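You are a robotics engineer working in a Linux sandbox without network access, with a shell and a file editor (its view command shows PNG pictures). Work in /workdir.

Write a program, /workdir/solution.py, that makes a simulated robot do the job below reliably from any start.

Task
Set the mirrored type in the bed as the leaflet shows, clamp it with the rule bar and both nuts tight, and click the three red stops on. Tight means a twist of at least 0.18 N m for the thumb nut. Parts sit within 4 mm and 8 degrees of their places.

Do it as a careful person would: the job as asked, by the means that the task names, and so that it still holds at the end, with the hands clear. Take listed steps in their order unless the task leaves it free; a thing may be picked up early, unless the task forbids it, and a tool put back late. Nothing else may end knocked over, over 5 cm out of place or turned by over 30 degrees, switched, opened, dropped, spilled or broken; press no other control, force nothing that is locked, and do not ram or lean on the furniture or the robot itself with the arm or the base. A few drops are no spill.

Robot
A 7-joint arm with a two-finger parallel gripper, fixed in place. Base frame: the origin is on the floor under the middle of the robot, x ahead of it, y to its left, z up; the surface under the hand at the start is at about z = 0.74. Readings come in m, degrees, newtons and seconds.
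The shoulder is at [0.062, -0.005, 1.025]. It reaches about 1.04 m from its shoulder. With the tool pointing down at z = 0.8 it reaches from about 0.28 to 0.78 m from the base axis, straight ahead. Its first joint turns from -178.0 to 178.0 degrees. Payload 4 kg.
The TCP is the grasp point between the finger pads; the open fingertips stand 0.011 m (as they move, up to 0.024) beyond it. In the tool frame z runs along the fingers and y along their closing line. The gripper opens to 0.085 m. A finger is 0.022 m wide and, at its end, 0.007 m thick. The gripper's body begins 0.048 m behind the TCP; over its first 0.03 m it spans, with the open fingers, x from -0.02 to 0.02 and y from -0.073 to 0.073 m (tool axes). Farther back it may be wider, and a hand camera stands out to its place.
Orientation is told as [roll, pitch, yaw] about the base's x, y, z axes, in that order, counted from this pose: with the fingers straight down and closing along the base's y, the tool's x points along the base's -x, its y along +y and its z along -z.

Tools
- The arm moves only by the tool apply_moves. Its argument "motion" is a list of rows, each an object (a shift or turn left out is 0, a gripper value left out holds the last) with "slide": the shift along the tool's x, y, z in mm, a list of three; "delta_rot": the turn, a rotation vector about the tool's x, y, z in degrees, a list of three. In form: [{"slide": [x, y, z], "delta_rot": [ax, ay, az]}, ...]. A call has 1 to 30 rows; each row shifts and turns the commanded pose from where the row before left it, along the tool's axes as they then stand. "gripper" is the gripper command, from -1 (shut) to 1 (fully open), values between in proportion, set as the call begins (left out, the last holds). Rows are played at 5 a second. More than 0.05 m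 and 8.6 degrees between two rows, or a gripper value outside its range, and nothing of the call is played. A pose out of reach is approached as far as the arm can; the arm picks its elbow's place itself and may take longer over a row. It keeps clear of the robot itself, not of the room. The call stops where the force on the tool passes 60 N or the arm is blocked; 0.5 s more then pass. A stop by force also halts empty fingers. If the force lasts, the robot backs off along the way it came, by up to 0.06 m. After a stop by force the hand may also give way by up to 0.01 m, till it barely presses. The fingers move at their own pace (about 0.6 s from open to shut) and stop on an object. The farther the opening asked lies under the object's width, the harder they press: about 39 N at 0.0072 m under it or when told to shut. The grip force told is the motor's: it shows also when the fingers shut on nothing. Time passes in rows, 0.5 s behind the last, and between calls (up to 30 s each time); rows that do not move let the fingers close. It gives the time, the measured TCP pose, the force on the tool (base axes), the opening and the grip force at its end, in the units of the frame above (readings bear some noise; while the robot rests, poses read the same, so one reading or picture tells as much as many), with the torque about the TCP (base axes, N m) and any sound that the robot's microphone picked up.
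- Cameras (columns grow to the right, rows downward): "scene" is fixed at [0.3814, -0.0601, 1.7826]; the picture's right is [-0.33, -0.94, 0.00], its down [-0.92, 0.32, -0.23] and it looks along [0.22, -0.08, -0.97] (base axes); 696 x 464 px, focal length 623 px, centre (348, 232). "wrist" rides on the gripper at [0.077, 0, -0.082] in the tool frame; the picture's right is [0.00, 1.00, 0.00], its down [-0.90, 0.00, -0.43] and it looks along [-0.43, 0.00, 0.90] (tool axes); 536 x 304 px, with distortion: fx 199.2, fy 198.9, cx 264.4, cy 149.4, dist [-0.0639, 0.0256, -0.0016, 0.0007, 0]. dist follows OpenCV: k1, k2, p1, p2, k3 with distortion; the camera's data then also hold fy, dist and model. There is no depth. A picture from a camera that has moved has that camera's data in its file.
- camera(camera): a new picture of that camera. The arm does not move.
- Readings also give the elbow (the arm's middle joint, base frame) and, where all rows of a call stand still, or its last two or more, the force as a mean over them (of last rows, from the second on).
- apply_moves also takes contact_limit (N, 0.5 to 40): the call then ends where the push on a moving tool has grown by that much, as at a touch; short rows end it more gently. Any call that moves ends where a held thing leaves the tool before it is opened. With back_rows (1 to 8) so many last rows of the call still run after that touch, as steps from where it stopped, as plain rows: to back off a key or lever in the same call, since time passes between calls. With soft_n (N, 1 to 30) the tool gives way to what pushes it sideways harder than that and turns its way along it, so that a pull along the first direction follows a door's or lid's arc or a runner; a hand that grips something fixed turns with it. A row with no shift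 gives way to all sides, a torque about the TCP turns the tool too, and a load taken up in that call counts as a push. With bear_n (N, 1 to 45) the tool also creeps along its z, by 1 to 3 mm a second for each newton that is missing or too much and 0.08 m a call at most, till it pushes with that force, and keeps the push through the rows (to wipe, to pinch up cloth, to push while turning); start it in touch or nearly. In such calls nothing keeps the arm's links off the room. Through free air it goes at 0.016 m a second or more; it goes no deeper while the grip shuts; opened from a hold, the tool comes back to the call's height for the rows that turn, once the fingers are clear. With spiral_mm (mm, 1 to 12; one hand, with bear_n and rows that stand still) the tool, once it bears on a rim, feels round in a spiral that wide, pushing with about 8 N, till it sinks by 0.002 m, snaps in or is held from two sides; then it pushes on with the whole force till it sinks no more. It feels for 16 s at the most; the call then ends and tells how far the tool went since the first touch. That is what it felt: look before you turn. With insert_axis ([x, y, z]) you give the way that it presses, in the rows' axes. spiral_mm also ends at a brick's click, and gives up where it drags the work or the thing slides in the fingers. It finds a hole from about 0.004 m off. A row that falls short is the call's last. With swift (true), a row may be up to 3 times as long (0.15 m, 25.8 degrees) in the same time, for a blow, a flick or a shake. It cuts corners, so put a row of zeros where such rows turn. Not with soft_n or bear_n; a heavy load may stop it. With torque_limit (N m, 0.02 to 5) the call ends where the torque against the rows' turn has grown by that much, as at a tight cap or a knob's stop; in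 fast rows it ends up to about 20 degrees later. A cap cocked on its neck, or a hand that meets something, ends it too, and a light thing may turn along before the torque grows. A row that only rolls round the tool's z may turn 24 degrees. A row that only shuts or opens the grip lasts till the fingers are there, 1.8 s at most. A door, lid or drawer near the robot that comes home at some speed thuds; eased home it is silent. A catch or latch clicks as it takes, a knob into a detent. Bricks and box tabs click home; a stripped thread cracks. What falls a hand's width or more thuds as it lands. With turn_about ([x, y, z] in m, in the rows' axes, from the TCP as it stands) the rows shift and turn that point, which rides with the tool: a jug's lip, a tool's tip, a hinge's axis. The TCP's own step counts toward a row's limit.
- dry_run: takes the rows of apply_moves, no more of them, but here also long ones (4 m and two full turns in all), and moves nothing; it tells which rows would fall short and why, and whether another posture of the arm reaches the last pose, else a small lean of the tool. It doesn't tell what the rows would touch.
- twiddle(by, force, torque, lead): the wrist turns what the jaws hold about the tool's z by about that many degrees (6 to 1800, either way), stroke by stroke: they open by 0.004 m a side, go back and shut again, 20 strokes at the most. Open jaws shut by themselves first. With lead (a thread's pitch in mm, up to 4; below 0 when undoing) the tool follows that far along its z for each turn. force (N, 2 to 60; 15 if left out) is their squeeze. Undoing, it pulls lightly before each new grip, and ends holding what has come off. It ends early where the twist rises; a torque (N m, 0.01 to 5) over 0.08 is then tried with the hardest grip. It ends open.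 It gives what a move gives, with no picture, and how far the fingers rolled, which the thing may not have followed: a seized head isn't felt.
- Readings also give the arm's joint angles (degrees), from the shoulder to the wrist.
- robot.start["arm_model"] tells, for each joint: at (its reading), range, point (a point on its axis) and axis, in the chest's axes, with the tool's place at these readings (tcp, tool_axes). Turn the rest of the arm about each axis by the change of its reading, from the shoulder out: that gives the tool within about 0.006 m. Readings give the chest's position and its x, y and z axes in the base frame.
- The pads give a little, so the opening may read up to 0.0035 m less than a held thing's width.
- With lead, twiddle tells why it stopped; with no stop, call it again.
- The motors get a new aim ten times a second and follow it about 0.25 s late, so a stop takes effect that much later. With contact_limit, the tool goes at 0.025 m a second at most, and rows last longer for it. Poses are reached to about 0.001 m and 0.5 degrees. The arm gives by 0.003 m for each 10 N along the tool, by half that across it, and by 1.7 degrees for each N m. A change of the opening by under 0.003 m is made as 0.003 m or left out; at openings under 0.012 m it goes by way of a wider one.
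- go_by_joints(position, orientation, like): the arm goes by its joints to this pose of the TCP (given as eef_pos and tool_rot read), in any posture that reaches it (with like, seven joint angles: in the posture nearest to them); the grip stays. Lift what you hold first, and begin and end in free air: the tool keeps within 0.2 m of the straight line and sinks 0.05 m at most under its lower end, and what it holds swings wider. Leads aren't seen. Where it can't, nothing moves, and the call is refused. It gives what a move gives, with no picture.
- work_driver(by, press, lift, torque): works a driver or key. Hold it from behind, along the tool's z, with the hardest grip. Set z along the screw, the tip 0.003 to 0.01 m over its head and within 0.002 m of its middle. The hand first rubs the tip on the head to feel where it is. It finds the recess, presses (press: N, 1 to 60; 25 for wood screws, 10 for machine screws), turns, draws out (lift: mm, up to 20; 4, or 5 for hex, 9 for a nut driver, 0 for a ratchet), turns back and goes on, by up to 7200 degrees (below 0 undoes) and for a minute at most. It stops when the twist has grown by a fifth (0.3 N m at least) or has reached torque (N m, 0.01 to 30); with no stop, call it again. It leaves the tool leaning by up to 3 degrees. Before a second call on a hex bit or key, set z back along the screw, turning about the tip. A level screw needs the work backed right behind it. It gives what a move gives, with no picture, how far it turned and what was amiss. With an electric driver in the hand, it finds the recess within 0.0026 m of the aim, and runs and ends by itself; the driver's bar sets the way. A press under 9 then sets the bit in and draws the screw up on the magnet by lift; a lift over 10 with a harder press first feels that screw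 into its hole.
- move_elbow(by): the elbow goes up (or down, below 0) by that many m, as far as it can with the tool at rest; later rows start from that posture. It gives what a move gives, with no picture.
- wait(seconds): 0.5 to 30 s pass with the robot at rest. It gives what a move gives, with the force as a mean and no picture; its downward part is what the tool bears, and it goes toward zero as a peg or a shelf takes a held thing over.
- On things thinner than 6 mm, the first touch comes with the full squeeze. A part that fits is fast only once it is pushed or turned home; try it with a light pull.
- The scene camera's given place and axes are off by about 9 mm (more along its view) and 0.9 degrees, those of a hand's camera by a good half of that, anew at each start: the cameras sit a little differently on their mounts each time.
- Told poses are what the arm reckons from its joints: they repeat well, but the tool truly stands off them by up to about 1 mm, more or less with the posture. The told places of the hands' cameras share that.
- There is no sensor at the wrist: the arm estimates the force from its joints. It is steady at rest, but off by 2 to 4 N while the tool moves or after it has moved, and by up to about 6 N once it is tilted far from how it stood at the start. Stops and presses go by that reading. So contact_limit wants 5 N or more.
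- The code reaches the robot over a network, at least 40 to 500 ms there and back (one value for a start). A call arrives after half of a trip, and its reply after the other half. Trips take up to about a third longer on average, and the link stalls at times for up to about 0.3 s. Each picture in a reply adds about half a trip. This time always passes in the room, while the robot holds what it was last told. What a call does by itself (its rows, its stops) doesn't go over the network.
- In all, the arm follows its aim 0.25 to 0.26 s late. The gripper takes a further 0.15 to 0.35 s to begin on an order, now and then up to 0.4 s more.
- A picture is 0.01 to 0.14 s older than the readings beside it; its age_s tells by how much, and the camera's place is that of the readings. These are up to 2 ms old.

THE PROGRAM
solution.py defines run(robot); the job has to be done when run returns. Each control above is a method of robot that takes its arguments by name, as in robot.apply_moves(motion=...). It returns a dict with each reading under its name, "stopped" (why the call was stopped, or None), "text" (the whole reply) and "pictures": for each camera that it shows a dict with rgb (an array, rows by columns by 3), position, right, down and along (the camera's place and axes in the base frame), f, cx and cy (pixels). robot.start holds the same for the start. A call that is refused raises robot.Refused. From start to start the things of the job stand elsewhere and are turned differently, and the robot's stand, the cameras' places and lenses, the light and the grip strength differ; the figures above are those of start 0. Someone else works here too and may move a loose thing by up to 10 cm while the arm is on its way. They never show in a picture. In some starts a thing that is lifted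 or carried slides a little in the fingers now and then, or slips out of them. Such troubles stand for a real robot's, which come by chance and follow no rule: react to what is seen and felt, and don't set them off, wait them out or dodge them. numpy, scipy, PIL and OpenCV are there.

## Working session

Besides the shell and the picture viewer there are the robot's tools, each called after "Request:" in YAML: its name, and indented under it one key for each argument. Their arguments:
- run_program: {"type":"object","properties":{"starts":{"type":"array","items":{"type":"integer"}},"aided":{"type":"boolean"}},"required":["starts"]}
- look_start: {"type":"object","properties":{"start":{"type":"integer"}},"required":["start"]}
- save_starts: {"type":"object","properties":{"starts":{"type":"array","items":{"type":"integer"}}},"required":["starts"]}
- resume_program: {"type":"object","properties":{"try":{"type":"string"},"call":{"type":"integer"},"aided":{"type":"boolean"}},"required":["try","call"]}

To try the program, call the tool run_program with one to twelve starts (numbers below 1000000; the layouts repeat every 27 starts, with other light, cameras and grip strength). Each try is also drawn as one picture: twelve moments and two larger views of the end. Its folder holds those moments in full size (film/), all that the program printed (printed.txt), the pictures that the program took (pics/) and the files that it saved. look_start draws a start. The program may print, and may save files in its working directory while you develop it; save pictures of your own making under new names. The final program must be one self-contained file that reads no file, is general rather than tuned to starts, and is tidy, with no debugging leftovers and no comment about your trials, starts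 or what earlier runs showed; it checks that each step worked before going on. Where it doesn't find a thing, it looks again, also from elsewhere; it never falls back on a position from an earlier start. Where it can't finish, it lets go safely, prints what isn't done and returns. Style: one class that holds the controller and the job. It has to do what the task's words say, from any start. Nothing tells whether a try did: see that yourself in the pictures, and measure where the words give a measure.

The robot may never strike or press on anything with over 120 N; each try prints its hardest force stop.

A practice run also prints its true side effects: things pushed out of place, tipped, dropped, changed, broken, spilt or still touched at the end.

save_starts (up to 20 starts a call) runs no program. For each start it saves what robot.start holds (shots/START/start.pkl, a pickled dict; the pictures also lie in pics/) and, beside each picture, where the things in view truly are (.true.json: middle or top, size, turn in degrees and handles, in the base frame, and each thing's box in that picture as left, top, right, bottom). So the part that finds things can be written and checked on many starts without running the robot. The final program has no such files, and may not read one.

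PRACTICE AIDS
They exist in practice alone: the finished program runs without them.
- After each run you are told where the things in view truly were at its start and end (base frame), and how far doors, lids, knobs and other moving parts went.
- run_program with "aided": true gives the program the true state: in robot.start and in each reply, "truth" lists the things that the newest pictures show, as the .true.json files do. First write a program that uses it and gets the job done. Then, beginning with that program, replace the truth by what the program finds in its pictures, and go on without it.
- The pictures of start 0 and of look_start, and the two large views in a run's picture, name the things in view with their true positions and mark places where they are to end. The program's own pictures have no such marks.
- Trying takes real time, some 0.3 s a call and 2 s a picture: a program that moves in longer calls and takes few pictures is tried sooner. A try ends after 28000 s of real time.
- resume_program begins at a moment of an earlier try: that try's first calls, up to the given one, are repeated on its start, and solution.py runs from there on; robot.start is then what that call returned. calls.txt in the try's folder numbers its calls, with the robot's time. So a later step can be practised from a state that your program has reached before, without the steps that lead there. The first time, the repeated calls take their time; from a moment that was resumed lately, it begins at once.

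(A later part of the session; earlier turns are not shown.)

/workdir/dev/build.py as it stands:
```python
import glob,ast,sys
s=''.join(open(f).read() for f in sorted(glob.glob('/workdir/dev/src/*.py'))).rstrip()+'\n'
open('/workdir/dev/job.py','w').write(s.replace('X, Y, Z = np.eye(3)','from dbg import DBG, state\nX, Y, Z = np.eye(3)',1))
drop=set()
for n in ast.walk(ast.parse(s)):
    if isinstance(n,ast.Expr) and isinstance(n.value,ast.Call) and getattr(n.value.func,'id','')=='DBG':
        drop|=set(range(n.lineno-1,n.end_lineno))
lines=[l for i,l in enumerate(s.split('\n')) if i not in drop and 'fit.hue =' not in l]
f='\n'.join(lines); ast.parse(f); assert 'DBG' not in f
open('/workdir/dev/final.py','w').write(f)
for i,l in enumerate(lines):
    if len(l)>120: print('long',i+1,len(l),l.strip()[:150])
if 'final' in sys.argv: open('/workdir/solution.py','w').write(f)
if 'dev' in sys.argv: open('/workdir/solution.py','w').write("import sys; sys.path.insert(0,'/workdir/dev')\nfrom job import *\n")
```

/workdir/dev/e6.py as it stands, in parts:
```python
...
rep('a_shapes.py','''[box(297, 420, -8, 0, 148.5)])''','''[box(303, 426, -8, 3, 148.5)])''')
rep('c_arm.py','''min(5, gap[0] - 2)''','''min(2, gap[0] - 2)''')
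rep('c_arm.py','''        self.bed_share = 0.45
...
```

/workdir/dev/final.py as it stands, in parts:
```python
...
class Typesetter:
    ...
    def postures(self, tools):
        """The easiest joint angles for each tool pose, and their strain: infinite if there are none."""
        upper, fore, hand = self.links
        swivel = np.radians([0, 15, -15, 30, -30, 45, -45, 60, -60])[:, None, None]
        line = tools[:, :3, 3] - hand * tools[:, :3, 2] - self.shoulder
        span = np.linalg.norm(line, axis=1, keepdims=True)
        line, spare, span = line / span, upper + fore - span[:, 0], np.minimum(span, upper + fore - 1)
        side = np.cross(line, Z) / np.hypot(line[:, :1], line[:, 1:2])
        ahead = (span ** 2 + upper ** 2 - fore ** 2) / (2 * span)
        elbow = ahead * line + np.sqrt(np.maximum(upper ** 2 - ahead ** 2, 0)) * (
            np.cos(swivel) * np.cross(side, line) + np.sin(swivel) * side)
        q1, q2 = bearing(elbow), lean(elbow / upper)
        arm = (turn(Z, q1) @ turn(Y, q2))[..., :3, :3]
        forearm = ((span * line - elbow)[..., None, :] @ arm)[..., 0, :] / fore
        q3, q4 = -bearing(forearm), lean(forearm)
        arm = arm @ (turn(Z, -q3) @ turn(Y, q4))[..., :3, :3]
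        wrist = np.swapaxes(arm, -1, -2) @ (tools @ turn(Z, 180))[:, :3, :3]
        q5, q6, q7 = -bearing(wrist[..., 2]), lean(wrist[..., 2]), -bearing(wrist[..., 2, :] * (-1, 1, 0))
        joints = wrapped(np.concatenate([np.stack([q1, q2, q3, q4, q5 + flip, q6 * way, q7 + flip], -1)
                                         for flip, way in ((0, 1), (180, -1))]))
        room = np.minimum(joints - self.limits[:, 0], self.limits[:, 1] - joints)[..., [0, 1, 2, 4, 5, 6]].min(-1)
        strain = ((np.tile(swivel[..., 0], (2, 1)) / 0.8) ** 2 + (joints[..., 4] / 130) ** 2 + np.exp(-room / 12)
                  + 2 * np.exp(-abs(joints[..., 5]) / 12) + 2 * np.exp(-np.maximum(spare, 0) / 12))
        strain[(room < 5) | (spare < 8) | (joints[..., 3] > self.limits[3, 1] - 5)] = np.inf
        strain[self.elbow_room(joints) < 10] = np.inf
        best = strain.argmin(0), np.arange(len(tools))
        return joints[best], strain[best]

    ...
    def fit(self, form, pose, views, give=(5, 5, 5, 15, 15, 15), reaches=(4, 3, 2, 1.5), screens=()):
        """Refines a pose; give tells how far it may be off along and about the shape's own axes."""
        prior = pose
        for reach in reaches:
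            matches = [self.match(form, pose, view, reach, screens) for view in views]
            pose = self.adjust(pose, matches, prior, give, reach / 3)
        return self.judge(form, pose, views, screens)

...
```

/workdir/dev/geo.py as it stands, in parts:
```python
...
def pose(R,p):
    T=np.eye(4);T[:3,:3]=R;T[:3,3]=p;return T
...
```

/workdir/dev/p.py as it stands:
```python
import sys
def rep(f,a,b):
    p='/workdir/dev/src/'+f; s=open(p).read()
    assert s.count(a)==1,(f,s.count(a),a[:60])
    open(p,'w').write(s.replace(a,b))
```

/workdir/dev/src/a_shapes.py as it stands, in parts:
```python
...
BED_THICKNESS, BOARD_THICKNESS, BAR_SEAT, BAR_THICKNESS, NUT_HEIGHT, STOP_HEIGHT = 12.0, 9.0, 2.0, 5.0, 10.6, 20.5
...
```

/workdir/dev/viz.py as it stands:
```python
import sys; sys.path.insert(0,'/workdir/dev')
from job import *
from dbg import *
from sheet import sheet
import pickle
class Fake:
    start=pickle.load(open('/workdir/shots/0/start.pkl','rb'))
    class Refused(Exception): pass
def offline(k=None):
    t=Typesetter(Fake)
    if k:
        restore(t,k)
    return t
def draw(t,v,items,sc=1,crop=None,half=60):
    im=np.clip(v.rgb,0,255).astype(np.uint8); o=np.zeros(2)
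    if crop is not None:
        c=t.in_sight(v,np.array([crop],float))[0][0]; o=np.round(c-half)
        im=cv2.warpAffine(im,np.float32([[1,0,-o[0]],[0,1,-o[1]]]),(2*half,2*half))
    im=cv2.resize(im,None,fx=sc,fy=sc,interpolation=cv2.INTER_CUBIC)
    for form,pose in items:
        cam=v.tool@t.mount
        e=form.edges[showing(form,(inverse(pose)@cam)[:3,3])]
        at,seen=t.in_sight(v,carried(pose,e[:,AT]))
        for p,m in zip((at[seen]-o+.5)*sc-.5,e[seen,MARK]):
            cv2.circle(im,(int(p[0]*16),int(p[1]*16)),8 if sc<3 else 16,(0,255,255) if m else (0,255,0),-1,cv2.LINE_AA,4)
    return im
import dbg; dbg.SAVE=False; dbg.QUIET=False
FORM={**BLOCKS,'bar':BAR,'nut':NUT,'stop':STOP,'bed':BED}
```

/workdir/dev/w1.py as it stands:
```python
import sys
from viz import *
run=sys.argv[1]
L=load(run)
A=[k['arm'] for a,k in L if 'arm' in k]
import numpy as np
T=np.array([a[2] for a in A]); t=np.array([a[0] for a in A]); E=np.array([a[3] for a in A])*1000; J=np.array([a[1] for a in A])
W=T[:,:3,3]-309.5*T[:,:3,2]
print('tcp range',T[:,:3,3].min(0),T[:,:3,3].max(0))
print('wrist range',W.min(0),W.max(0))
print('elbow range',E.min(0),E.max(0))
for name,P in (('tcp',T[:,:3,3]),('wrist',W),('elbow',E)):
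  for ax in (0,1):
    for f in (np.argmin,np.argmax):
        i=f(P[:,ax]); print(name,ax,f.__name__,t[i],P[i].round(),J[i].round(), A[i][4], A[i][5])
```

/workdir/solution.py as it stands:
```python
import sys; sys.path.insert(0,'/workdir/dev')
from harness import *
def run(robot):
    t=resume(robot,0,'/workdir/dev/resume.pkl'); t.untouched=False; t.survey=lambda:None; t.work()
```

```bash
cd /workdir/dev; grep -v '^peak\|^locate\|^closed\|^sits\|^bed \|^held\|^put\|^calib\|^press\|^lowered' ../runs/024_start133/dbg.txt | sed 's/np.float[0-9]*//g; s/array//' | cut -c1-150; python w1.py ../runs/024_start133 | cut -c1-150 | grep elbow; grep -c go_by ../runs/024_start133/calls.txt
```

```text
twiddle 480 0.2 [91.3  -0.37 33.63] 1.0 the twist at the wrist rose to the torque asked for None
twiddle 480 0.2 [-90.94  -0.11  33.37] 11.0 the twist at the wrist rose to the torque asked for None
twiddle 240 0.36 [92.02 -0.19 34.4 ] 1.0 the twist at the wrist rose to the torque asked for None
twiddle 240 0.36 [-91.59   0.12  33.75] 21.0 the twist at the wrist rose to the torque asked for None
twiddle 240 0.36 [91.98 -0.03 34.06] 1.0 the twist at the wrist rose to the torque asked for None
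twiddle 240 0.36 [-92.02  -0.11  32.66] 31.0 the twist at the wrist rose to the torque asked for None
DONE tight 1268.0
elbow [ 14.  35. -17.  97.  16.  51.  52.] [ 28.  24.  10. 133.  82.  12.  46.]
elbow [  1.  21.  38. 136. -83.  39. -51.] [ 42.  31.  42. 132.  41.  10.  12.]
bore -0.053806067 0.5275618 stop [468.  -61.5 755.3] y95 t90 p6.7 s0.79 m0.00 n131
regrasp first stop ((1.1), 13.8, (0.0), ([568., -83., 756.]), (90.0))
hover first stop [-0.3   0.03 -0.32 -0.79  1.8  -0.06] 0 stop [468.3 -61.2 755.4] y5 t88 p4.0 s0.68 m0.00 n63
regrasp first stop ((3.9), 13.8, (30.0), ([563., -75., 749.]), (0.0))
hover first stop [-0.29  1.2  -0.58 -1.13 -0.24  0.  ] 0 stop [564.6 -74.1 755.5] y119 t90 p4.7 s0.76 m0.00 n65
elbow [ -0.  40. -14. 109.  66.  41.  55.] [-58.  44. -48. 117.  19.  12.  71.]
joints refused [ 14.  10. -32. 105.  35.  78.  63.] [ -3.   5.   0. 137.  47. -28. -31.]
regrasp first stop ((3.7), 13.8, (30.0), ([563., -75., 749.]), (0.0))
hover first stop [-0.4  -0.27 -0.61 -1.04 -0.08 -0.02] 0 stop [563.3 -75.4 755.4] y75 t90 p4.4 s0.72 m0.00 n65
dropped first stop 0.0 None
seek first stop [562.5  -74.21 739.86]
bore 0.2 -0.017988086 stop [562.4 -73.8 759.1] y1 t1 p4.1 s0.70 m0.00 n64
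hover first stop [ 0.13  0.17  0.71 -0.32  1.66 -0.14] 0 stop [562.8 -73.4 759.8] y17 t1 p4.5 s0.74 m0.00 n65
DONE first stop 1437.8
bore 0.4072172 0.2 stop [722.   -8.3 755.7] y-95 t90 p6.0 s0.73 m0.00 n131
regrasp second stop ((0.9), 13.8, (0.0), ([618.,   9., 756.]), (90.0))
hover second stop [ 0.42  0.13  0.81 -0.48  2.   -0.16] 0 stop [722.8  -8.5 756.5] y177 t88 p3.7 s0.64 m0.00 n66
regrasp second stop ((3.6), 13.8, (30.0), ([608.,  15., 749.]), (0.0))
hover second stop [-0.41 -0.84 -0.17 -1.51 -1.78 -0.02] 0 stop [623.5   0.6 755.1] y-60 t92 p4.6 s0.77 m0.00 n61
elbow [ -9.  64.  10.  51. -30.  90. -38.] [ 25.  37.  25. 112. -15.   9. -30.]
regrasp second stop ((3.7), 13.8, (60.0), ([608.,  30., 749.]), (0.0))
hover second stop [-0.57 -0.56  0.94 -0.51 -2.26  0.  ] 0 stop [609.4  14.5 754.8] y-80 t92 p5.0 s0.81 m0.00 n62
hover second stop [ 0.1   0.15 -0.58  0.03 -0.45 -0.1 ] 0 stop [608.   30.2 758.6] y-80 t0 p4.2 s0.75 m0.00 n52
DONE second stop 1566.4
seek third stop [460.27  -2.29 739.86]
bore 0.5986413 -0.025761604 stop [430.7   2.1 746.4] y-108 t90 p6.8 s0.81 m0.00 n130
regrasp third stop ((1.2), 13.8, (0.0), ([508.,  -8., 756.]), (90.0))
hover third stop [-1.   -0.09  0.11  0.02  1.32 -0.19] 0 stop [430.6   2.1 745.7] y-47 t89 p4.5 s0.73 m0.00 n66
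regrasp third stop ((4.3), 13.8, (30.0), ([503., -15., 749.]), (0.0))
hover third stop [-0.16  0.42 -0.45 -0.05 -0.7  -0.05] 0 stop [504.1   0.3 755.5] y124 t91 p4.5 s0.74 m0.00 n65
elbow [ 20.  36.  -2. 118.  59.  37.  46.] [-56.  40. -49. 125.  10.  12.  82.]
joints refused [ 12.  14. -12.  99.  36.  68.  82.] [-11.   4.   0. 138.  79. -43. -43.]
regrasp third stop ((3.8), 13.8, (60.0), ([503.,   0., 749.]), (0.0))
hover third stop [-0.27 -0.25 -0.02 -0.67 -1.45 -0.  ] 0 stop [503.2 -13.5 755.3] y-60 t91 p5.0 s0.80 m0.00 n64
hover third stop [-0.01 -0.27 -0.37  0.57 -0.75  0.03] 0 stop [503.2   0.4 758.8] y-60 t1 p4.1 s0.73 m0.00 n52
DONE third stop 1733.1
elbow range [ 132. -257. 1088.] [ 441.   253.1 1438.9]
elbow 0 argmin 1350.1 [ 132.   12. 1439.] [ 14.  10. -32. 105.  35.  78.  63.] [ 2.8 -0.7  2. ] None
elbow 0 argmax 1487.2 [ 441.  -64. 1190.] [ -9.  67.  10.  51. -30.  87. -37.] [-0.1 -3.4  0.4] None
elbow 1 argmin 1511.7 [ 387. -257. 1088.] [-37.  82. -35.  43. -14.  93. 123.] [ 0.4 -2.7  1.5] None
elbow 1 argmax 1380.1 [ 371.  253. 1152.] [  40.   72.   40.   74.   16.   72. -124.] [1.5 0.4 2.4] None
1
```

```bash
cd /workdir/dev; cat src/d_see.py src/e_find.py
```

```text
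    # ------------------------------------------------------------------------------------- seeing

    def picture(self):
        data = self.robot.camera(camera="wrist")["pictures"]["wrist"]
        axes = Rotation.from_matrix(np.transpose([data["right"], data["down"], data["along"]])).as_matrix()
        return Record(rgb=data["rgb"].astype(np.float32), tool=frame(axes @ MOUNT[:3, :3].T, self.tool[:3, 3]),
                      opening=self.opening, focal=np.array([data["f"], data.get("fy", data["f"])]),
                      centre=np.array([data["cx"], data["cy"]]), dist=data.get("dist", np.zeros(5)))

    def look_at(self, point, distance, heading, slant=20):
        """Takes a picture of a point, as nearly as the arm can from that distance, heading and slant."""
        turns, slants, scales = grid(np.arange(-180, 180, 15), np.arange(0, 61, 10), (1, 1.25, 1.6, 2.1))
        aim = turn(Z, heading + turns) @ turn(Y, 180 - slants) @ turn(Z, 90) @ shift(z=-distance * scales)
        tools = frame(place=point) @ aim @ turn(X, -8) @ inverse(MOUNT)
        cost = abs(turns) / 30 + abs(slants - slant) / 15 + 4 * (scales - 1) + self.postures(tools)[1]
        order = [k for k in np.argsort(cost)[:150] if cost[k] < np.inf]
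        if order:
            clear = self.clearance(tools[order], hand_boxes(self.opening), self.things()).min(1) > 15
            for tool in [tool for tool in tools[order][clear] if self.raised(tool, -8)[2, 3] == tool[2, 3]][:3]:
                if self.travel(tool):
                    return [self.picture()]
        return []

    def look_round(self, point, distance, slant):
        return [view for heading in (90, 180, 270) for view in self.look_at(point, distance, heading, slant)]

    def in_sight(self, view, points, margin=3):
        """Where points of the base frame show in a view, and whether they are in it and clear of the hand."""
        at = pixels(view, carried(inverse(view.tool @ self.mount), points))
        fingers = hand_boxes(view.opening)[:8] + np.array([-1, 1])[:, None] * (1, 0, 1)
        seen = inside(view, at, margin)
        seen[seen] = ~hidden(carried(inverse(view.tool), points[seen]), self.mount[:3, 3], fingers)
        return at, seen

    def match(self, form, pose, view, reach, screens=()):
        """Pairs a shape's edges that show in a view with the steps in colour next to them."""
        camera = view.tool @ self.mount
        edges = form.edges[showing(form, (inverse(pose) @ camera)[:3, 3])]
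        points = carried(pose, edges[:, AT])
        at, seen = self.in_sight(view, points)
        for thing in screens:
            back = inverse(thing.pose)
            seen &= ~hidden(carried(back, points), (back @ camera)[:3, 3], thing.form.boxes)
        edges, at = edges[seen], at[seen]
        along = pixels(view, carried(inverse(camera) @ pose, edges[:, AT] + 0.1 * edges[:, ALONG])) - at
        normal = along[:, ::-1] * (-1, 1) / (np.linalg.norm(along, axis=1, keepdims=True) + 1e-9)
        offset, contrast = nearest_edges(view, at, normal, edges[:, SIGN], reach) if len(at) else np.zeros((2, 0))
        return Record(view=view, edges=edges, normal=normal, found=at + offset[:, None] * normal, offset=offset,
                      weight=contrast ** 2 / (contrast ** 2 + 0.03 ** 2))

    def adjust(self, pose, matches, prior, give, scale, with_mount=False):
        """Moves a pose, and on request the camera's mount, so that matched edges fall on their steps."""
        stiffness = np.diag(1 / np.square([*give, 5, 5, 5, 0.6, 0.6, 0.6]))
        for _ in range(4):
            normal = stiffness.copy()
            pull = stiffness @ np.r_[step_of(inverse(prior) @ pose), step_of(inverse(MOUNT) @ self.mount)]
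            for m in matches:
                seen_as = inverse(m.view.tool @ self.mount) @ pose
                points = carried(seen_as, m.edges[:, AT])
                miss = ((pixels(m.view, points) - m.found) * m.normal).sum(1)
                slope = np.c_[m.normal, -(m.normal * points[:, :2]).sum(1) / points[:, 2]]
                slope *= m.view.focal[0] / points[:, 2:]
                own = slope @ seen_as[:3, :3]
                rates = np.c_[own, np.radians(np.cross(m.edges[:, AT], own)),
                              -slope * with_mount, -np.radians(np.cross(points, slope)) * with_mount]
                weight = m.weight / (1 + (miss / scale) ** 2)
                normal += rates.T @ (rates * weight[:, None])
                pull += rates.T @ (weight * miss)
            step = -np.linalg.solve(normal, pull)
            pose = pose @ pose_of(step[:6])
            if with_mount:
                self.mount = self.mount @ pose_of(step[6:])
        return pose

    def judge(self, form, pose, views, screens=()):
        """The shares of a shape's plain edges and of its marks that the views bear out."""
        matches = [self.match(form, pose, view, 2, screens) for view in views]
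        hits = np.concatenate([m.weight * np.exp(-0.5 * (m.offset / 0.8) ** 2) for m in matches])
        marks = np.concatenate([m.edges[:, MARK] for m in matches]) > 0
        return Record(form=form, pose=pose, count=len(hits), share=hits.sum() / (len(hits) + 10),
                      mark_count=marks.sum(), mark_share=hits[marks].sum() / (marks.sum() + 5),
                      proof=(hits - 0.25).sum() / np.sqrt(len(hits) + 10))

    def fit(self, form, pose, views, give=(5, 5, 5, 15, 15, 15), reaches=(4, 3, 2, 1.5), screens=()):
        """Refines a pose; give tells how far it may be off along and about the shape's own axes."""
        prior = pose
        for reach in reaches:
            matches = [self.match(form, pose, view, reach, screens) for view in views]
            pose = self.adjust(pose, matches, prior, give, reach / 3)
        return self.judge(form, pose, views, screens)

    def from_above(self, view, middle, half, size):
        """A view laid onto the level plane through a point; rows run along x and columns along y."""
        x, y = np.meshgrid(*[middle[k] + size * np.arange(-half[k], half[k] + 1) for k in (0, 1)], indexing="ij")
        points = np.dstack([x, y, np.full(x.shape, middle[2])])
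        at = pixels(view, carried(inverse(view.tool @ self.mount), points))
        coarse = self.in_sight(view, points[::4, ::4].reshape(-1, 3))[1].reshape(x[::4, ::4].shape)
        known = cv2.erode(coarse.astype(np.uint8), np.ones((3, 3), np.uint8))
        return sampled(view.rgb, at), cv2.resize(known, x.shape[::-1], interpolation=cv2.INTER_NEAREST)

    def search(self, guesses, views, middle, span, size):
        """Slides each guess, a shape with poses, over a level window; gives each pose's best score and place."""
        steps = np.ceil(np.array(span) / size).astype(int)
        border = int(max(np.linalg.norm(carried(poses, form.corners) - middle, axis=-1).max()
                         for form, poses in guesses) * 1.4 / size) + 2
        totals = [np.zeros((len(poses), *(2 * steps + 1)), np.float32) for _, poses in guesses]
        counts = [np.zeros(len(poses)) for _, poses in guesses]
        for view in views:
            maps = edge_maps(*self.from_above(view, middle, 2 * (steps + border), size / 2))
            windows = sliding_window_view(maps, 2 * steps + 1, axis=(1, 2))
            eye = (view.tool @ self.mount)[:3, 3]
            for (form, poses), total, count in zip(guesses, totals, counts):
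                shows = showing(form, carried(inverse(poses), eye[None])[:, 0])
                rays = [carried(poses, form.edges[:, AT] + k * form.edges[:, ALONG]) - eye for k in (0, 0.1)]
                at, ahead = [(eye - middle + ray * (middle[2] - eye[2]) / ray[..., 2:])[..., :2] for ray in rays]
                layer = np.round((bearing(ahead - at) - np.where(form.edges[:, SIGN] < 0, -90, 90)) / 22.5) % 16
                layer = (layer + 16 * abs(form.edges[:, SIGN])).astype(int)
                cell = np.clip(np.round(at / size).astype(int) + border, 0, 2 * border)
                for k, shown in enumerate(shows):
                    total[k] += windows[layer[k, shown], cell[k, shown, 0], cell[k, shown, 1]].sum(0)
                count += shows.sum(1)
        results = []
        for (form, poses), total, count in zip(guesses, totals, counts):
            flat = total.reshape(len(poses), -1)
            offset = (np.transpose(np.unravel_index(flat.argmax(1), total.shape[1:])) - steps) * size
            results.append((flat.max(1) / np.sqrt(count + 20), shift(*offset.T) @ poses))
        return results

    # ------------------------------------------------------------------------------------ finding

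    def overview(self):
        """Finds the bed and its board from high up."""
        level = self.table + BOARD_THICKNESS
        top = level + BED_THICKNESS
        for heading, height in ((90, 400), (270, 400), (180, 450)):
            views = [view for y in (-80, 160) for view in self.look_at((600, y, self.table), height, heading)]
            if (views and self.locate(self.board, turn(Z, np.arange(-12, 13, 1.5)), views, (610, 50, level), (120, 280))
                    and self.locate(self.bed, turn(Z, np.arange(0, 180, 3)), views, (550, 50, top), (180, 280))):
                self.walls.pose = shift(*self.board.pose[:3, 3])
                return views
        raise RuntimeError("the bed was not found")

    def locate(self, thing, turns, views, middle, span, form=None):
        """Finds a big thing that stands on the level, within a window round the middle."""
        form = form or thing.form
        (scores, poses), = self.search([(form, frame(place=middle) @ turns)], views, np.array(middle, float), span, 4)
        fit = self.fit(form, poses[scores.argmax()], views, (8, 8, 3, 0.5, 0.5, 3), (6, 4, 3, 2))
        DBG('locate', form.kind, step_of(fit.pose).round(1), round(fit.share, 2), fit.count)
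        thing.pose = fit.pose
        return fit.share > 0.3

    def calibrate(self):
        """Fits the camera's mount and the bed's pose together, to views from all round."""
        views = [view for heading, distance, slant in ((90, 200, 15), (140, 230, 35), (180, 190, 10), (220, 230, 35),
                                                       (270, 200, 15), (320, 260, 20), (40, 260, 20))
                 for view in self.look_at(self.bed.pose[:3, 3], distance, heading, slant)]
        fits = []
        for flip in (0, 180):
            self.mount = MOUNT
            pose = prior = self.bed.pose @ turn(Z, flip)
            for reach in (14, 10, 7, 5, 3, 2, 1.5):
                matches = [self.match(BED_RIM if reach > 6 else BED, pose, view, reach) for view in views]
                pose = self.adjust(pose, matches, prior, (10, 10, 5, 0.3, 0.3, 5), reach / 3, True)
            fits.append((self.judge(BED, pose, views), self.mount))
        fit, self.mount = max(fits, key=lambda pair: pair[0].mark_share)
        DBG('calib', len(views), step_of(fit.pose).round(2), step_of(inverse(MOUNT) @ self.mount).round(2),
            [(round(f.share, 2), round(f.mark_share, 2)) for f, _ in fits], views=views)
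        self.bed.pose = fit.pose
        self.table = fit.pose[2, 3] - BED_THICKNESS - BOARD_THICKNESS
        return views

    def sweep(self, reach=440, distance=215):
        """Pictures of the whole work area, from two sides."""
        x, y = self.board.pose[:2, 3]
        return [view for heading, way in ((90, 1), (270, -1)) for offset in np.arange(-reach, reach + 1, 110)
                for view in self.look_at((x + 20 * way, y + way * offset, self.table), distance, heading)]

    def find_surroundings(self, views):
        level = shift(*self.board.pose[:2, 3], self.table + BOARD_THICKNESS) @ turn(Z, bearing(self.board.pose[:3, 0]))
        self.board.pose = self.fit(BOARD, level, views, (8, 8, 0.01, 0.01, 0.01, 2), (9, 6, 4, 2), [self.bed]).pose
        self.locate(self.leaflet, turn(Z, np.arange(-21, 22, 3)) @ turn(Y, -LEAFLET_LEAN), views,
                    self.board.pose[:3, 3] + (250, 0, -3), (90, 260), LEAFLET_FOOT)
        fit = self.fit(LEAFLET, self.leaflet.pose, views, (5, 5, 5, 2, 3, 2), (9, 6, 4, 2))
        DBG('leaflet', step_of(fit.pose).round(1), round(fit.share, 2), fit.count, step_of(self.board.pose))
        self.leaflet.pose = fit.pose

    def level_at(self, points):
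        """The height of the table, the board, the bed or the forme under each point."""
        levels = np.full(points.shape[:-1], self.table)
        floors = [(self.board, 0), (self.bed, 0), (self.bar, BAR_THICKNESS), *((block, 23) for block in self.blocks)]
        for thing, top in floors:
            if thing is self.board or thing is self.bed or thing.seat is not None:
                levels = np.where(over(thing, points), thing.pose[2, 3] + top, levels)
        return levels

    def mosaic(self, views, middle, half):
        """Maps a level window: gives its points, its colours, and how much edges of all directions crowd there."""
        steps = (np.array(half) / 1.5).astype(int)
        points = middle + 1.5 * np.dstack(np.meshgrid(*[np.arange(-n, n + 1) for n in (*steps, 0)], indexing="ij"))
        colour = crowd = total = 0
        for view in views:
            patch, known = self.from_above(view, middle, steps, 1.5)
            shade = np.log(cv2.GaussianBlur(patch, (0, 0), 0.7) + 40)
            rows, columns = (cv2.Sobel(shade, cv2.CV_32F, *order) / 8 for order in ((0, 1), (1, 0)))
            a, b, c = (rows * rows).mean(2), (rows * columns).mean(2), (columns * columns).mean(2)
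            sharp = known * (a + c) / ((a + c) ** 2 + 0.03 ** 4)
            a, b, c, seen = (cv2.GaussianBlur(np.float32(layer), (0, 0), 4.7)
                             for layer in (a * sharp, b * sharp, c * sharp, known))
            ray = points - (view.tool @ self.mount)[:3, 3]
            weight = known * seen ** 4 * (ray[..., 2] ** 2 / (ray ** 2).sum(-1)) ** 2
            crowd += weight * ((a + c) / 2 - np.hypot((a - c) / 2, b))
            colour, total = colour + weight[..., None] * patch, total + weight
        total = total + 0.05
        free = carried(inverse(self.leaflet.pose), points)
        free = (free[..., 2] > 12) | (abs(free[..., 1]) > 230)
        return points, free[..., None] * colour / total[..., None], free * crowd / total

    def best_views(self, views, point, count=4):
        """The views that show a point largest, spread over several sides."""
        round_it = point + 22 * np.array([X, Y, -X, -Y])
        rays = np.array([(view.tool @ self.mount)[:3, 3] - point for view in views])
        distance = np.linalg.norm(rays, axis=1)
        worth = np.array([self.in_sight(view, round_it)[1].mean() ** 3 for view in views]) / distance ** 2
        sides, chosen = rays / distance[:, None], []
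        while len(chosen) < count and worth.max() > 1e-6:
            chosen.append(worth.argmax())
            worth = worth * np.clip(np.linalg.norm(sides - sides[chosen[-1]], axis=1), 0, 0.7)
        return [views[k] for k in chosen]

    def ways_to_lie(self, form, point):
        """The poses in which a part may rest over a point: flat on each level there, or tilted over a step."""
        ring = np.c_[circle(24, 24), np.zeros(24)]
        levels = self.level_at(point + ring)
        yaws = turn(Z, np.arange(0, 180 if len(form.spins) > 1 else 360, 7.5))
        turns = np.concatenate([rest[None] if len(form.spins) > 2 and rest[2, 2] > 0.9 else
                                (yaws if rest[2, 2] > 0.9 else turn(Z, np.arange(0, 360, 10))) @ rest
                                for rest in form.rests[:3 if self.untouched else None]])
        poses = [laid(form, turns, *point[:2], self.table + rise) for rise in np.unique(np.round(levels - self.table))]
        uphill = (levels - levels.mean()) @ ring
        if np.ptp(levels) > 1 and uphill.any():
            axis = np.cross(uphill / np.linalg.norm(uphill), Z)
            poses += [laid(form, turn(axis, tilt) @ turns, *point[:2], levels.min() + (form.kind == "nut") * 0.1 * tilt)
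                      for tilt in (14, 26, 38, 52)[:3 + (form.kind == "nut")]]
        return np.concatenate(poses)

    def identify(self, forms, point, views):
        """Fits each of the shapes to whatever lies near a point; gives the fits, the best first."""
        middle = np.r_[point[:2], self.level_at(point[None])[0] + 13]
        views = self.best_views(views, middle)
        if not views:
            return []
        results = self.search([(form, self.ways_to_lie(form, middle)) for form in forms], views, middle, (16, 16), 2)
        fits = []
        for form, (scores, poses) in zip(forms, results):
            tried, best = [], max(rival.max() for other, (rival, _) in zip(forms, results) if other.kind == form.kind)
            for k in np.argsort(-scores)[:30]:
                if len(tried) < (4 if scores[k] > 0.85 * best else 1) and scores[k] > 0.55 * best and all(
                        np.linalg.norm(step_of(inverse(pose) @ poses[k])) > 25 for pose in tried):
                    tried.append(poses[k])
            fits += [self.fit(form, pose, views) for pose in tried]
        fits += [self.fit(fit.form, fit.pose, views, reaches=(6, 5, 4, 3, 2, 1.5))
                 for fit in sorted(fits, key=lambda fit: -fit.proof)[:5]]
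        return sorted(fits, key=lambda fit: -fit.proof)

    def find_bar(self, views, points, colour):
        """Looks for the bar where a strip of its size is yellowest."""
        yellow = np.float32(np.log((colour[::2, ::2, 1] + 15) / (colour[::2, ::2, 2] + 15)))
        yellow = np.clip(yellow - np.percentile(yellow, 80), 0, 0.5)
        across, along = np.mgrid[-36:37, -36:37] * 3
        strips = [np.float32((abs(across * np.cos(a) + along * np.sin(a)) < 105)
                             & (abs(along * np.cos(a) - across * np.sin(a)) < 17))
                  for a in np.radians(np.arange(0, 180, 4))]
        scores = np.array([cv2.filter2D(yellow, -1, strip / strip.sum(), borderType=cv2.BORDER_CONSTANT)
                           for strip in strips])
        step, row, column = np.unravel_index(scores.argmax(), scores.shape)
        point = points[2 * row, 2 * column]
        slopes, rises = ((-3, 0, 3), (0, 9, 17)) if self.untouched else ((-12, -6, 0, 6, 12), (0, 9, 21, 30, 40))
        yaws, rolls, pitches = grid(4 * step + np.arange(-6, 7, 1.5), np.arange(-40, 41, 10), slopes)
        turns = turn(Z, yaws) @ turn(Y, pitches) @ turn(X, rolls)
        poses = np.concatenate([laid(BAR, turns, *point[:2], self.table + rise) for rise in rises])
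        ends = [point + way * turn(Z, 4 * step)[:3, 0] for way in (-70, 70)]
        views = [view for end in ends for view in self.best_views(views, end, 3)]
        (scores, poses), = self.search([(BAR, poses)], views, point, (20, 20), 2.5)
        fits = [self.fit(BAR, poses[k], views, (8, 5, 5, 15, 4, 4), (5, 4, 3, 2, 1.5)) for k in np.argsort(-scores)[:6]]
        return max(fits, key=lambda fit: fit.proof)

    def hue_fits(self, fit, views):
        """Whether the colour where a fit puts a part is that part's: red, grey or wooden."""
        spots = carried(fit.pose, 0.4 * fit.form.middle + 0.6 * fit.form.corners)
        colours = [sampled(view.rgb, at[None])[0][seen] for view in views for at, seen in [self.in_sight(view, spots)]]
        red, green, blue = np.log(np.concatenate(colours).mean(0) + 15)
        fit.hue = np.round([red - green, red - blue], 2)
        return fit.form.kind == ("stop" if red - green > 0.45 else "block" if red - blue > 0.2 else "nut")

    def recognise(self, forms, point, views):
        """The believable fits of the shapes at a point, the best first."""
        views = self.best_views(views, point)
        return [fit for fit in self.identify(forms, point, views) if fit.share > 0.45 and self.hue_fits(fit, views)]

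    def loose(self):
        return [part for part in self.parts if part.seat is None and part is not self.held]

    def lose(self, part):
        if part.pose is not None:
            part.last_seen = middle_of(part.form, part.pose)
        part.pose = part.seat = None
        part.way_known = part.fast = False

    def take_stock(self, views, middle, half):
        """Checks the loose parts that the views show, then looks for the missing ones in a window."""
        for part in [part for part in self.loose() if part.pose is not None]:
            fit = self.fit(part.form, part.pose, self.best_views(views, middle_of(part.form, part.pose)) or views[:1],
                           screens=self.things(but=[part]))
            if fit.count > 0.8 * len(part.form.edges):
                part.pose = fit.pose
                if fit.share < 0.5:
                    DBG('gone', part.name, fit=fit)
                    self.lose(part)
        points, colour, crowd = self.mosaic(views, np.r_[middle[:2], self.table + 16], half)

        def covered(things):
            return np.any([(abs(carried(inverse(thing.pose), points) - thing.form.middle)
                            < np.ptp(thing.form.corners, axis=0) / 2 + 12).all(-1) for thing in things], axis=0)

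        if self.bar.pose is None:
            fit = self.find_bar(views, points, colour)
            DBG('bar', fit=fit)
            self.bar.pose = fit.pose if fit.share > 0.5 else None
        crowd[covered(part for part in self.loose() if part.pose is not None)] = 0
        crowd[covered(self.seated())] *= 0.5
        crowd[self.level_at(points) > self.board.pose[2, 3]] *= 0.3 if self.untouched else 0.7
        crowd = cv2.GaussianBlur(crowd, (0, 0), 3)
        small = [part for part in self.loose() if part is not self.bar]
        forms = list({id(part.form): part.form for part in small}.values())
        for _ in range(40):
            if crowd.max() < 0.05 or all(part.pose is not None for part in small):
                break
            point, peak = points[np.unravel_index(crowd.argmax(), crowd.shape)], crowd.max()
            crowd[np.linalg.norm(points - point, axis=-1) < 14] = 0
            fits = self.recognise(forms, point, views)
            if fits and fits[0].share > 0.55 and fits[0].form.kind == "block" and not self.is_plain(fits):
                DBG('doubt', fits=fits[:3])
                fits = self.recognise(forms, middle_of(fits[0].form, fits[0].pose), self.inspect(fits[0]) or views)
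            DBG('peak', point.round(), round(peak, 3), fits=fits[:2])
            missing = [part for part in small if part.pose is None]
            if fits and fits[0].form.kind == "block" and self.is_plain(fits):
                missing = [part for part in small if part.form is fits[0].form]
            fits = [fit for fit in fits if fit.share > 0.55 and fit.proof > 0.8 * fits[0].proof
                    and any(part.form is fit.form for part in missing) and self.lies_free(fit)]
            if fits:
                next(part for part in missing if part.form is fits[0].form).pose = fits[0].pose
                crowd[covered(fits[:1])] = 0

    def seek(self, part):
        """Looks for a missing part: first round where it was, then everywhere."""
        if part.pose is None and part.last_seen is not None:
            spot = np.r_[part.last_seen[:2], self.table]
            views = self.look_round(spot, 270, 15)
            DBG('seek', part.name, spot, views=views, state=state(self))
            if views:
                self.take_stock(views, spot, (250, 250) if part is self.bar else (150, 150))
        for reach, distance in ((440, 215), (550, 260)):
            if part.pose is None:
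                self.take_stock(self.sweep(reach, distance), self.board.pose[:3, 3] + (25, 0, 0), (330, reach + 80))
        if part.pose is None:
            raise RuntimeError(f"the {part.name} was not found")

    @staticmethod
    def is_plain(fits):
        """Whether the best fit of a block is good and well ahead of any other block or way round."""
        rivals = [fit.proof for fit in fits if fit.form is not fits[0].form or min(
            np.linalg.norm(step_of(inverse(fits[0].pose @ spin) @ fit.pose)[3:]) for spin in fit.form.spins) > 45]
        return fits[0].share > 0.6 and fits[0].mark_share > 0.55 and max(rivals, default=0) < 0.9 * fits[0].proof

    def lies_free(self, fit):
        """Whether a fit has a place of its own, on or just over what lies there."""
        others = self.things(but=[self.board, self.leaflet])
        low = carried(fit.pose, fit.form.corners)[:, 2].min() - self.level_at(middle_of(fit.form, fit.pose)[None])[0]
        return self.clearance(fit.pose[None], fit.form.boxes, others).min() > -5 and low < 15

    def inspect(self, thing):
        """Close pictures of a thing, from two sides of its z axis if that points sideways."""
        middle, axis = middle_of(thing.form, thing.pose), thing.pose[:3, 2]
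        aims = [(bearing(-axis) + side, 45) for side in (-25, 25)] if lean(axis) > 50 else [(120, 20), (240, 20)]
        return [view for heading, slant in [*aims, (aims[0][0] + 100, 15)]
                for view in self.look_at(middle, 140, heading, slant)]

    def bore_darkness(self, pose, views):
        """How much darker than its rim the middle of a stop's foot, and of its top, looks; None if unseen."""
        ends = []
        for z, way in ((0, -1), (STOP_HEIGHT, 1)):
            spots = carried(pose, np.c_[np.vstack([circle(1.2, 8), circle(5, 16)]), np.full(24, z)])
            shades = []
            for view in views:
                ray = (view.tool @ self.mount)[:3, 3] - spots.mean(0)
                at, seen = self.in_sight(view, spots)
                if seen.all() and way * pose[:3, 2] @ ray > 0.4 * np.linalg.norm(ray):
                    red = sampled(view.rgb, at[None])[0, :, 0] + 10
                    shades.append(1 - red[:8].mean() / np.median(red[8:]))
            ends.append(np.mean(shades) if shades else None)
        return ends

    def find_bore(self, stop):
        """Turns a stop's pose so that its foot is the end with the bore."""
        middle, axis = middle_of(STOP, stop.pose), stop.pose[:3, 2]
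        views = []
        for aside in (0, 35):
            aims = [(180, 10)] if abs(axis[2]) > 0.7 else [(bearing(axis) + aside + end, 50) for end in (0, 180)]
            views += [view for heading, slant in aims for view in self.look_at(middle, 130, heading, slant)]
            fit = self.fit(STOP, stop.pose, views) if views else None
            if not fit or fit.share < 0.5:
                return self.lose(stop)
            foot, top = (0.2 if end is None else end for end in self.bore_darkness(fit.pose, views))
            DBG('bore', foot, top, fit=fit, views=views)
            if abs(foot - top) > 0.1:
                break
        stop.pose = fit.pose if foot > top else fit.pose @ shift(z=STOP_HEIGHT) @ turn(X, 180)
        stop.way_known = True
```

```bash
cd /workdir/dev; cat > ed.py <<'E'
from p import rep
rep('c_arm.py','''+ 2 * np.exp(-abs(joints[..., 5]) / 12) + 2 * np.exp(-np.maximum(spare, 0) / 12))''','''+ 2 * np.exp(-np.maximum(joints[..., 5], 0) / 12) + 2 * np.exp(-np.maximum(spare, 0) / 12))''')
rep('e_find.py','''point, peak = points[np.unravel_index(crowd.argmax(), crowd.shape)], crowd.max()''','''point = points[np.unravel_index(crowd.argmax(), crowd.shape)]''')
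rep('e_find.py','''point.round(), round(peak, 3), fits''','''point.round(), fits''')
rep('e_find.py','''        self.table = fit.pose[2, 3] - BED_THICKNESS - BOARD_THICKNESS
        return views
''','''        self.table = fit.pose[2, 3] - BED_THICKNESS - BOARD_THICKNESS
''')
E
python ed.py; python build.py final; cat > lint.py <<'E'
import ast,collections,re
s=open('/workdir/dev/final.py').read(); T=ast.parse(s)
loads=collections.Counter(n.id for n in ast.walk(T) if isinstance(n,ast.Name) and isinstance(n.ctx,ast.Load))
attrs=collections.Counter(n.attr for n in ast.walk(T) if isinstance(n,ast.Attribute) and isinstance(n.ctx,ast.Load))
for n in T.body:
    if isinstance(n,(ast.Import,ast.ImportFrom)):
        for a in n.names:
            if not loads[a.asname or a.name]: print('unused import',a.name)
    if isinstance(n,ast.Assign):
        for t in ast.walk(n):
            if isinstance(t,ast.Name) and isinstance(t.ctx,ast.Store) and not loads[t.id]: print('unused const',t.id)
    if isinstance(n,ast.FunctionDef) and not loads[n.name]: print('unused fn',n.name)
for f in ast.walk(T):
    if isinstance(f,ast.ClassDef):
        for m in f.body:
            if isinstance(m,ast.FunctionDef) and not attrs[m.name]: print('unused method',m.name)
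    if isinstance(f,ast.FunctionDef):
        L={n.id for n in ast.walk(f) if isinstance(n,ast.Name) and isinstance(n.ctx,ast.Load)}
        S={n.id for n in ast.walk(f) if isinstance(n,ast.Name) and isinstance(n.ctx,ast.Store)}|{a.arg for a in f.args.args}
        for v in S-L-{'_','self'}: print('unused local',f.name,v)
for n in ast.walk(T):
    if isinstance(n,ast.Attribute) and isinstance(n.ctx,ast.Store) and not attrs[n.attr]: print('unused attr',n.attr)
    if isinstance(n,ast.Call) and getattr(n.func,'id','')=='Record':
        for k in n.keywords:
            if not attrs[k.arg]: print('unused field',k.arg)
print(len(s.split('\n')),'lines')
E
python lint.py; sed -n 150,300p src/a_shapes.py | cut -c1-140 | grep -n '#' ; grep -n '#' final.py | grep -v -- '-----' | cut -c1-150
```

```text
unused fn run
unused method __init__
unused field None
unused field mark_count
1606 lines
38:# Each block's width, its face as seen from above, and whether it looks the same after a half turn.
57:# The forme as the leaflet shows it, in the bed's frame: each row is set from the +x end of its pocket.
79:# The board lies in the middle of the table, and walls stand at the table's right and far edges.
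123:# ------------------------------------------------------------------------------------------- hand
81:# A shape has edges, to be seen, and boxes, to be kept clear of. An edge is a table row: a point,
82:# its direction, the normals of its two faces, the rule that says when it shows, whether it is
83:# brighter (1) or darker (-1) outside, and whether it is a mark that tells the thing or its way round.
187:# Each block's width, its face as seen from above, and whether it looks the same after a half turn.
206:# The forme as the leaflet shows it, in the bed's frame: each row is set from the +x end of its pocket.
228:# The board lies in the middle of the table, and walls stand at the table's right and far edges.
338:# A view is a picture with the lens's data and the pose and opening of the hand that took it.
418:        self.walls = Record(form=WALLS, pose=shift(590, 230, self.table))  # Taken as near, till the board is found.
573:            # As the wrist comes straight, the elbow may swing far out to either side.
1062:        # The jaws square up a part that they meet a little askew.
```

```bash
cd /workdir/dev; grep -n "mark_count" src/*.py dbg.py | cut -c1-170; cat > ed.py <<'E'
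from p import rep
rep('d_see.py','''                      mark_count=marks.sum(), mark_share=hits[marks].sum() / (marks.sum() + 5),
''','''                      mark_share=hits[marks].sum() / (marks.sum() + 5),
''')
E
python ed.py; python build.py final; python lint.py; sed -n 150,285p src/a_shapes.py; head -3 ../solution.py
```

```text
src/d_see.py:81:                      mark_count=marks.sum(), mark_share=hits[marks].sum() / (marks.sum() + 5),
unused fn run
unused method __init__
unused field None
1606 lines
def corners(boxes):
    picks = np.array(list(itertools.product((0, 1), repeat=3)))
    return boxes[:, picks, np.arange(3)].reshape(-1, 3)


def shape(kind, edges, boxes, spins=(0,), **more):
    """Spins are the turns about its own z after which the shape looks the same."""
    boxes = np.array(boxes, float)
    points = corners(boxes)
    return Record(kind=kind, edges=np.vstack(edges), boxes=boxes, corners=points, spins=turn(Z, spins),
                  middle=(points.min(0) + points.max(0)) / 2, **more)


def pinch(width, length, low, high, axes=frame()):
    """Two opposite faces that the jaws can take: so far apart along y, so long and between these heights."""
    return Record(width=width, half=np.array([length, 0, high - low]) / 2, pose=axes @ shift(z=(low + high) / 2))


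def slanted_pinch(lower, upper, slant):
    """Two long edges, given by their y and z, that the jaws can take at a slant."""
    (_, near, height), (_, far, _) = carried(turn(X, -slant), np.array([(0, *lower), (0, *upper)]))
    return pinch(far - near, 20, height - 1.5, height + 1.5, turn(X, slant) @ shift(y=(near + far) / 2))


def block_shape(width, strokes, two_way):
    foot, body = oblong(width, 42), oblong(width, 32)
    ledge, groove = rim(foot, 6, EITHER, 3), rim(body, 6, BOTH, 3)
    edges = [rim(body, 21, EITHER, 3), seams(body, 6, 21, EITHER, 5), seams(foot, 0, 6, EITHER, 2),
             rim(foot, 0, EITHER, 3, face=-1), ledge[abs(ledge[:, 1]) > 16], groove[abs(groove[:, 3]) > 0.5]]
    for stroke in strokes:
        edges += [rim(stroke, 23, BRINK, 2, sign=1, mark=1), rim(stroke, 21, BOTH, 2, sign=1, mark=1)]
    return shape("block", edges, [box(width, 42, 0, 6), box(width, 32, 6, 21)], (0, 180) if two_way else (0,),
                 width=width,
                 pinches=[pinch(32, width, 6, 21), pinch(42, width, 0, 6), pinch(width, 32, 0, 21, turn(Z, 90))],
                 rests=[frame(), turn(Y, 90), turn(Y, -90), turn(X, 108.4), turn(X, -108.4), turn(Y, 180)])


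# Each block's width, its face as seen from above, and whether it looks the same after a half turn.
HALF_N = np.array([(-11, -13.3), (-6.2, -13.3), (6.8, 6.5), (6.8, -13.3), (11, -13.3)])
BLOCKS = {
    "N": block_shape(25.8, [np.vstack([HALF_N, -HALF_N])], True),
    "I": block_shape(12.8, [mirrored([(4.6, -13.3), (4.6, -10.9), (2.2, -10.9), (2.2, 10.9), (4.6, 10.9),
                                      (4.6, 13.3)])], True),
    "G": block_shape(24.0, [np.vstack([arc(10.1, 13.4, -180, 151, 23), arc(5.7, 8.9, 133, -155, 16),
                                       [(-0.3, -3.4), (-0.3, 0.9), (-10.1, 0.9)]])], False),
    "H": block_shape(25.0, [mirrored([(6.2, -2.2), (6.2, -13.3), (10.6, -13.3), (10.6, 13.3), (6.2, 13.3),
                                      (6.2, 2.2)])], True),
    "T": block_shape(21.8, [mirrored([(2.3, -13.4), (2.3, 8.9), (9.2, 8.9), (9.2, 13.4)])], False),
    "star": block_shape(15.9, [np.roll(circle(1, 10), 1, 1)[::-1] * ([[2.7], [6.3]] * 5)], False),
    "O": block_shape(27.0, [arc(11.7, 13.4, 0, 345, 24), arc(7.2, 8.9, 345, 0, 24)], True),
    "W": block_shape(34.0, [np.vstack([[(0, 2.2)], mirrored([(4.2, -13.3), (8.2, -13.3), (15, 13.3), (10.9, 13.3),
                                                             (6.1, -6), (1, 13.3)])])], False),
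    "L": block_shape(19.0, [[(-7.7, -13.4), (7.7, -13.4), (7.7, 13.4), (3.2, 13.4), (3.2, -9), (-7.7, -9)]], False),
    "moon": block_shape(13.9, [np.vstack([arc(10.4, 10.8, -90, 90, 13, -5), arc(4.8, 7.7, 90, -90, 9, -5)])], False),
}

# The forme as the leaflet shows it, in the bed's frame: each row is set from the +x end of its pocket.
ROWS = {36: ("N", "I", "G", "H", "T"), -36: ("star", "O", "W", "L", "moon")}
POCKET, POCKET_DEPTH = (112.0, 42.8), 4.0
STUDS, STUD_HEIGHT = ((92, 0), (-92, 0)), 18.0
PINS, PIN_HEIGHT = ((-78, 55), (-36, -72), (36, -72)), 8.5
BED_THICKNESS, BOARD_THICKNESS, BAR_SEAT, BAR_THICKNESS, NUT_HEIGHT, STOP_HEIGHT = 12.0, 9.0, 2.0, 5.0, 10.6, 20.5
THREAD, PITCH = 5.6, 1.0
SNUG, TIGHT, FIRM = 0.2, 0.23, 0.36

BED_RIM = shape("bed", [rim(oblong(230, 170, 8), 0, EITHER, 6, sign=-1)], [box(230, 170, -BED_THICKNESS, 0)])
BED = shape(
    "bed",
    [BED_RIM.edges]
    + [rim(oblong(*POCKET) + (0, y), z, BOTH, 5, sign=sign, wall=-1)
       for y in ROWS for z, sign in ((0, 1), (-POCKET_DEPTH, -1))]
    + [placed(post(3, STUD_HEIGHT - 1, 3), *stud) for stud in STUDS]
    + [placed(post(2.9, PIN_HEIGHT, 2, mark=1), *pin) for pin in PINS],
    [box(230, 170, -BED_THICKNESS, 0)] + [box(6, 6, 0, STUD_HEIGHT, *stud) for stud in STUDS]
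    + [box(6, 6, 0, PIN_HEIGHT, *pin) for pin in PINS])
BOARD = shape(
    "board", [rim(oblong(270, 640), 0, EITHER, 10, sign=1)],
    [box(270, 640, -BOARD_THICKNESS, 0)] + [box(46, 9, 0, 8, 108, y) for y in (-50, 50)])
# The board lies in the middle of the table, and walls stand at the table's right and far edges.
WALLS = shape("walls", [np.empty((0, 15))], [box(4000, 1000, -800, 2000, y=-1115), box(1000, 4000, -800, 2000, 920)])
LEAFLET = shape("leaflet", [rim(oblong(297, 420) + (148.5, 0), 0, EITHER, 10, sign=-1)], [box(303, 426, -8, 3, 148.5)])
LEAFLET_FOOT = shape("leaflet", [LEAFLET.edges[LEAFLET.edges[:, 0] < 60]], [box(60, 420, -8, 0, 30)])
LEAFLET_LEAN = 60
BAR = shape(
    "bar",
    [rim(oblong(214, 38, 8), BAR_THICKNESS, EITHER, 4), rim(oblong(214, 38, 8), 0, BOTH, 8),
     rim(oblong(100, 5), 17, EITHER, 4, mark=1), rim(oblong(100, 5), BAR_THICKNESS, BOTH, 8),
     seams(oblong(100, 5), BAR_THICKNESS, 17, EITHER, 3)]
    + [placed(rim(circle(3.3), BAR_THICKNESS, BRINK, 1.5, wall=0, mark=1), *stud) for stud in STUDS],
    [box(214, 38, 0, BAR_THICKNESS), box(100, 5, BAR_THICKNESS, 17)], (0, 180),
    pinches=[pinch(5, 20, BAR_THICKNESS, 17), pinch(38, 20, 0, BAR_THICKNESS)]
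    + [slanted_pinch((-19, 0), (2.5, 17), slant) for slant in (22, 28, 34)],
    rests=[frame(), turn(X, 20), turn(X, -20)])
NUT = shape(
    "nut",
    [rim(circle(12.5), NUT_HEIGHT, EITHER, 2), rim(circle(12.5), 0, EITHER, 2, face=-1),
     seams(circle(12.5), 0, NUT_HEIGHT, OUTLINE, 5), rim(circle(3), NUT_HEIGHT, BRINK, 1.5, sign=1, wall=0, mark=1)],
    [box(25, 25, 0, NUT_HEIGHT)], range(0, 180, 15), pinches=[pinch(25, 12, 0, NUT_HEIGHT)],
    rests=[frame(), turn(Y, 90)])
STOP = shape(
    "stop",
    [rim(circle(6.7), STOP_HEIGHT, EITHER, 1.5), rim(circle(6.7), 0, EITHER, 1.5, face=-1),
     seams(circle(6.7), 0, STOP_HEIGHT, OUTLINE, 12)],
    [box(13.8, 13.8, 0, STOP_HEIGHT)], range(0, 180, 15),
    pinches=[pinch(13.8, 8, 0, STOP_HEIGHT), pinch(STOP_HEIGHT, 8, -4, 4, shift(z=STOP_HEIGHT / 2) @ turn(X, 90))],
    rests=[frame(), turn(Y, 90), turn(Y, -90)])


def middle_of(form, pose):
    return carried(pose, form.middle[None])[..., 0, :]


def over(thing, points):
    return (abs(carried(inverse(thing.pose), points)[..., :2]) < thing.form.boxes[0, 1, :2] + 0.5).all(-1)


def laid(form, turns, x, y, level):
    """The turned shape with its middle over a spot and its lowest point on a level."""
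    poses = turns @ shift(*-form.middle)
    return shift(x, y, level - carried(poses, form.corners)[..., 2].min(-1)) @ poses


# ------------------------------------------------------------------------------------------- hand

FULL_OPENING, HOVER = 85.0, 45.0
MOUNT = frame(Rotation.from_matrix([[0, -0.9026, -0.4305], [1, 0, 0], [0, -0.4305, 0.9026]]).as_matrix(),
              (76.7, 0, -82.1))


def fingertip(opening):
    """How far the fingertips stand beyond the TCP; they swing on links."""
    return np.sqrt(57.5 ** 2 - (opening / 2 - 5.7) ** 2) - 33.3


def hand_boxes(opening):
    """Boxes in the tool frame: the two pads first, then the rest of the fingers, the hand and the wrist."""
"""Sets mirrored type in its bed, clamps it with the rule bar and two nuts, and clicks three stops on.

Things are found by fitting their edges to pictures of the hand camera, which is first calibrated
```

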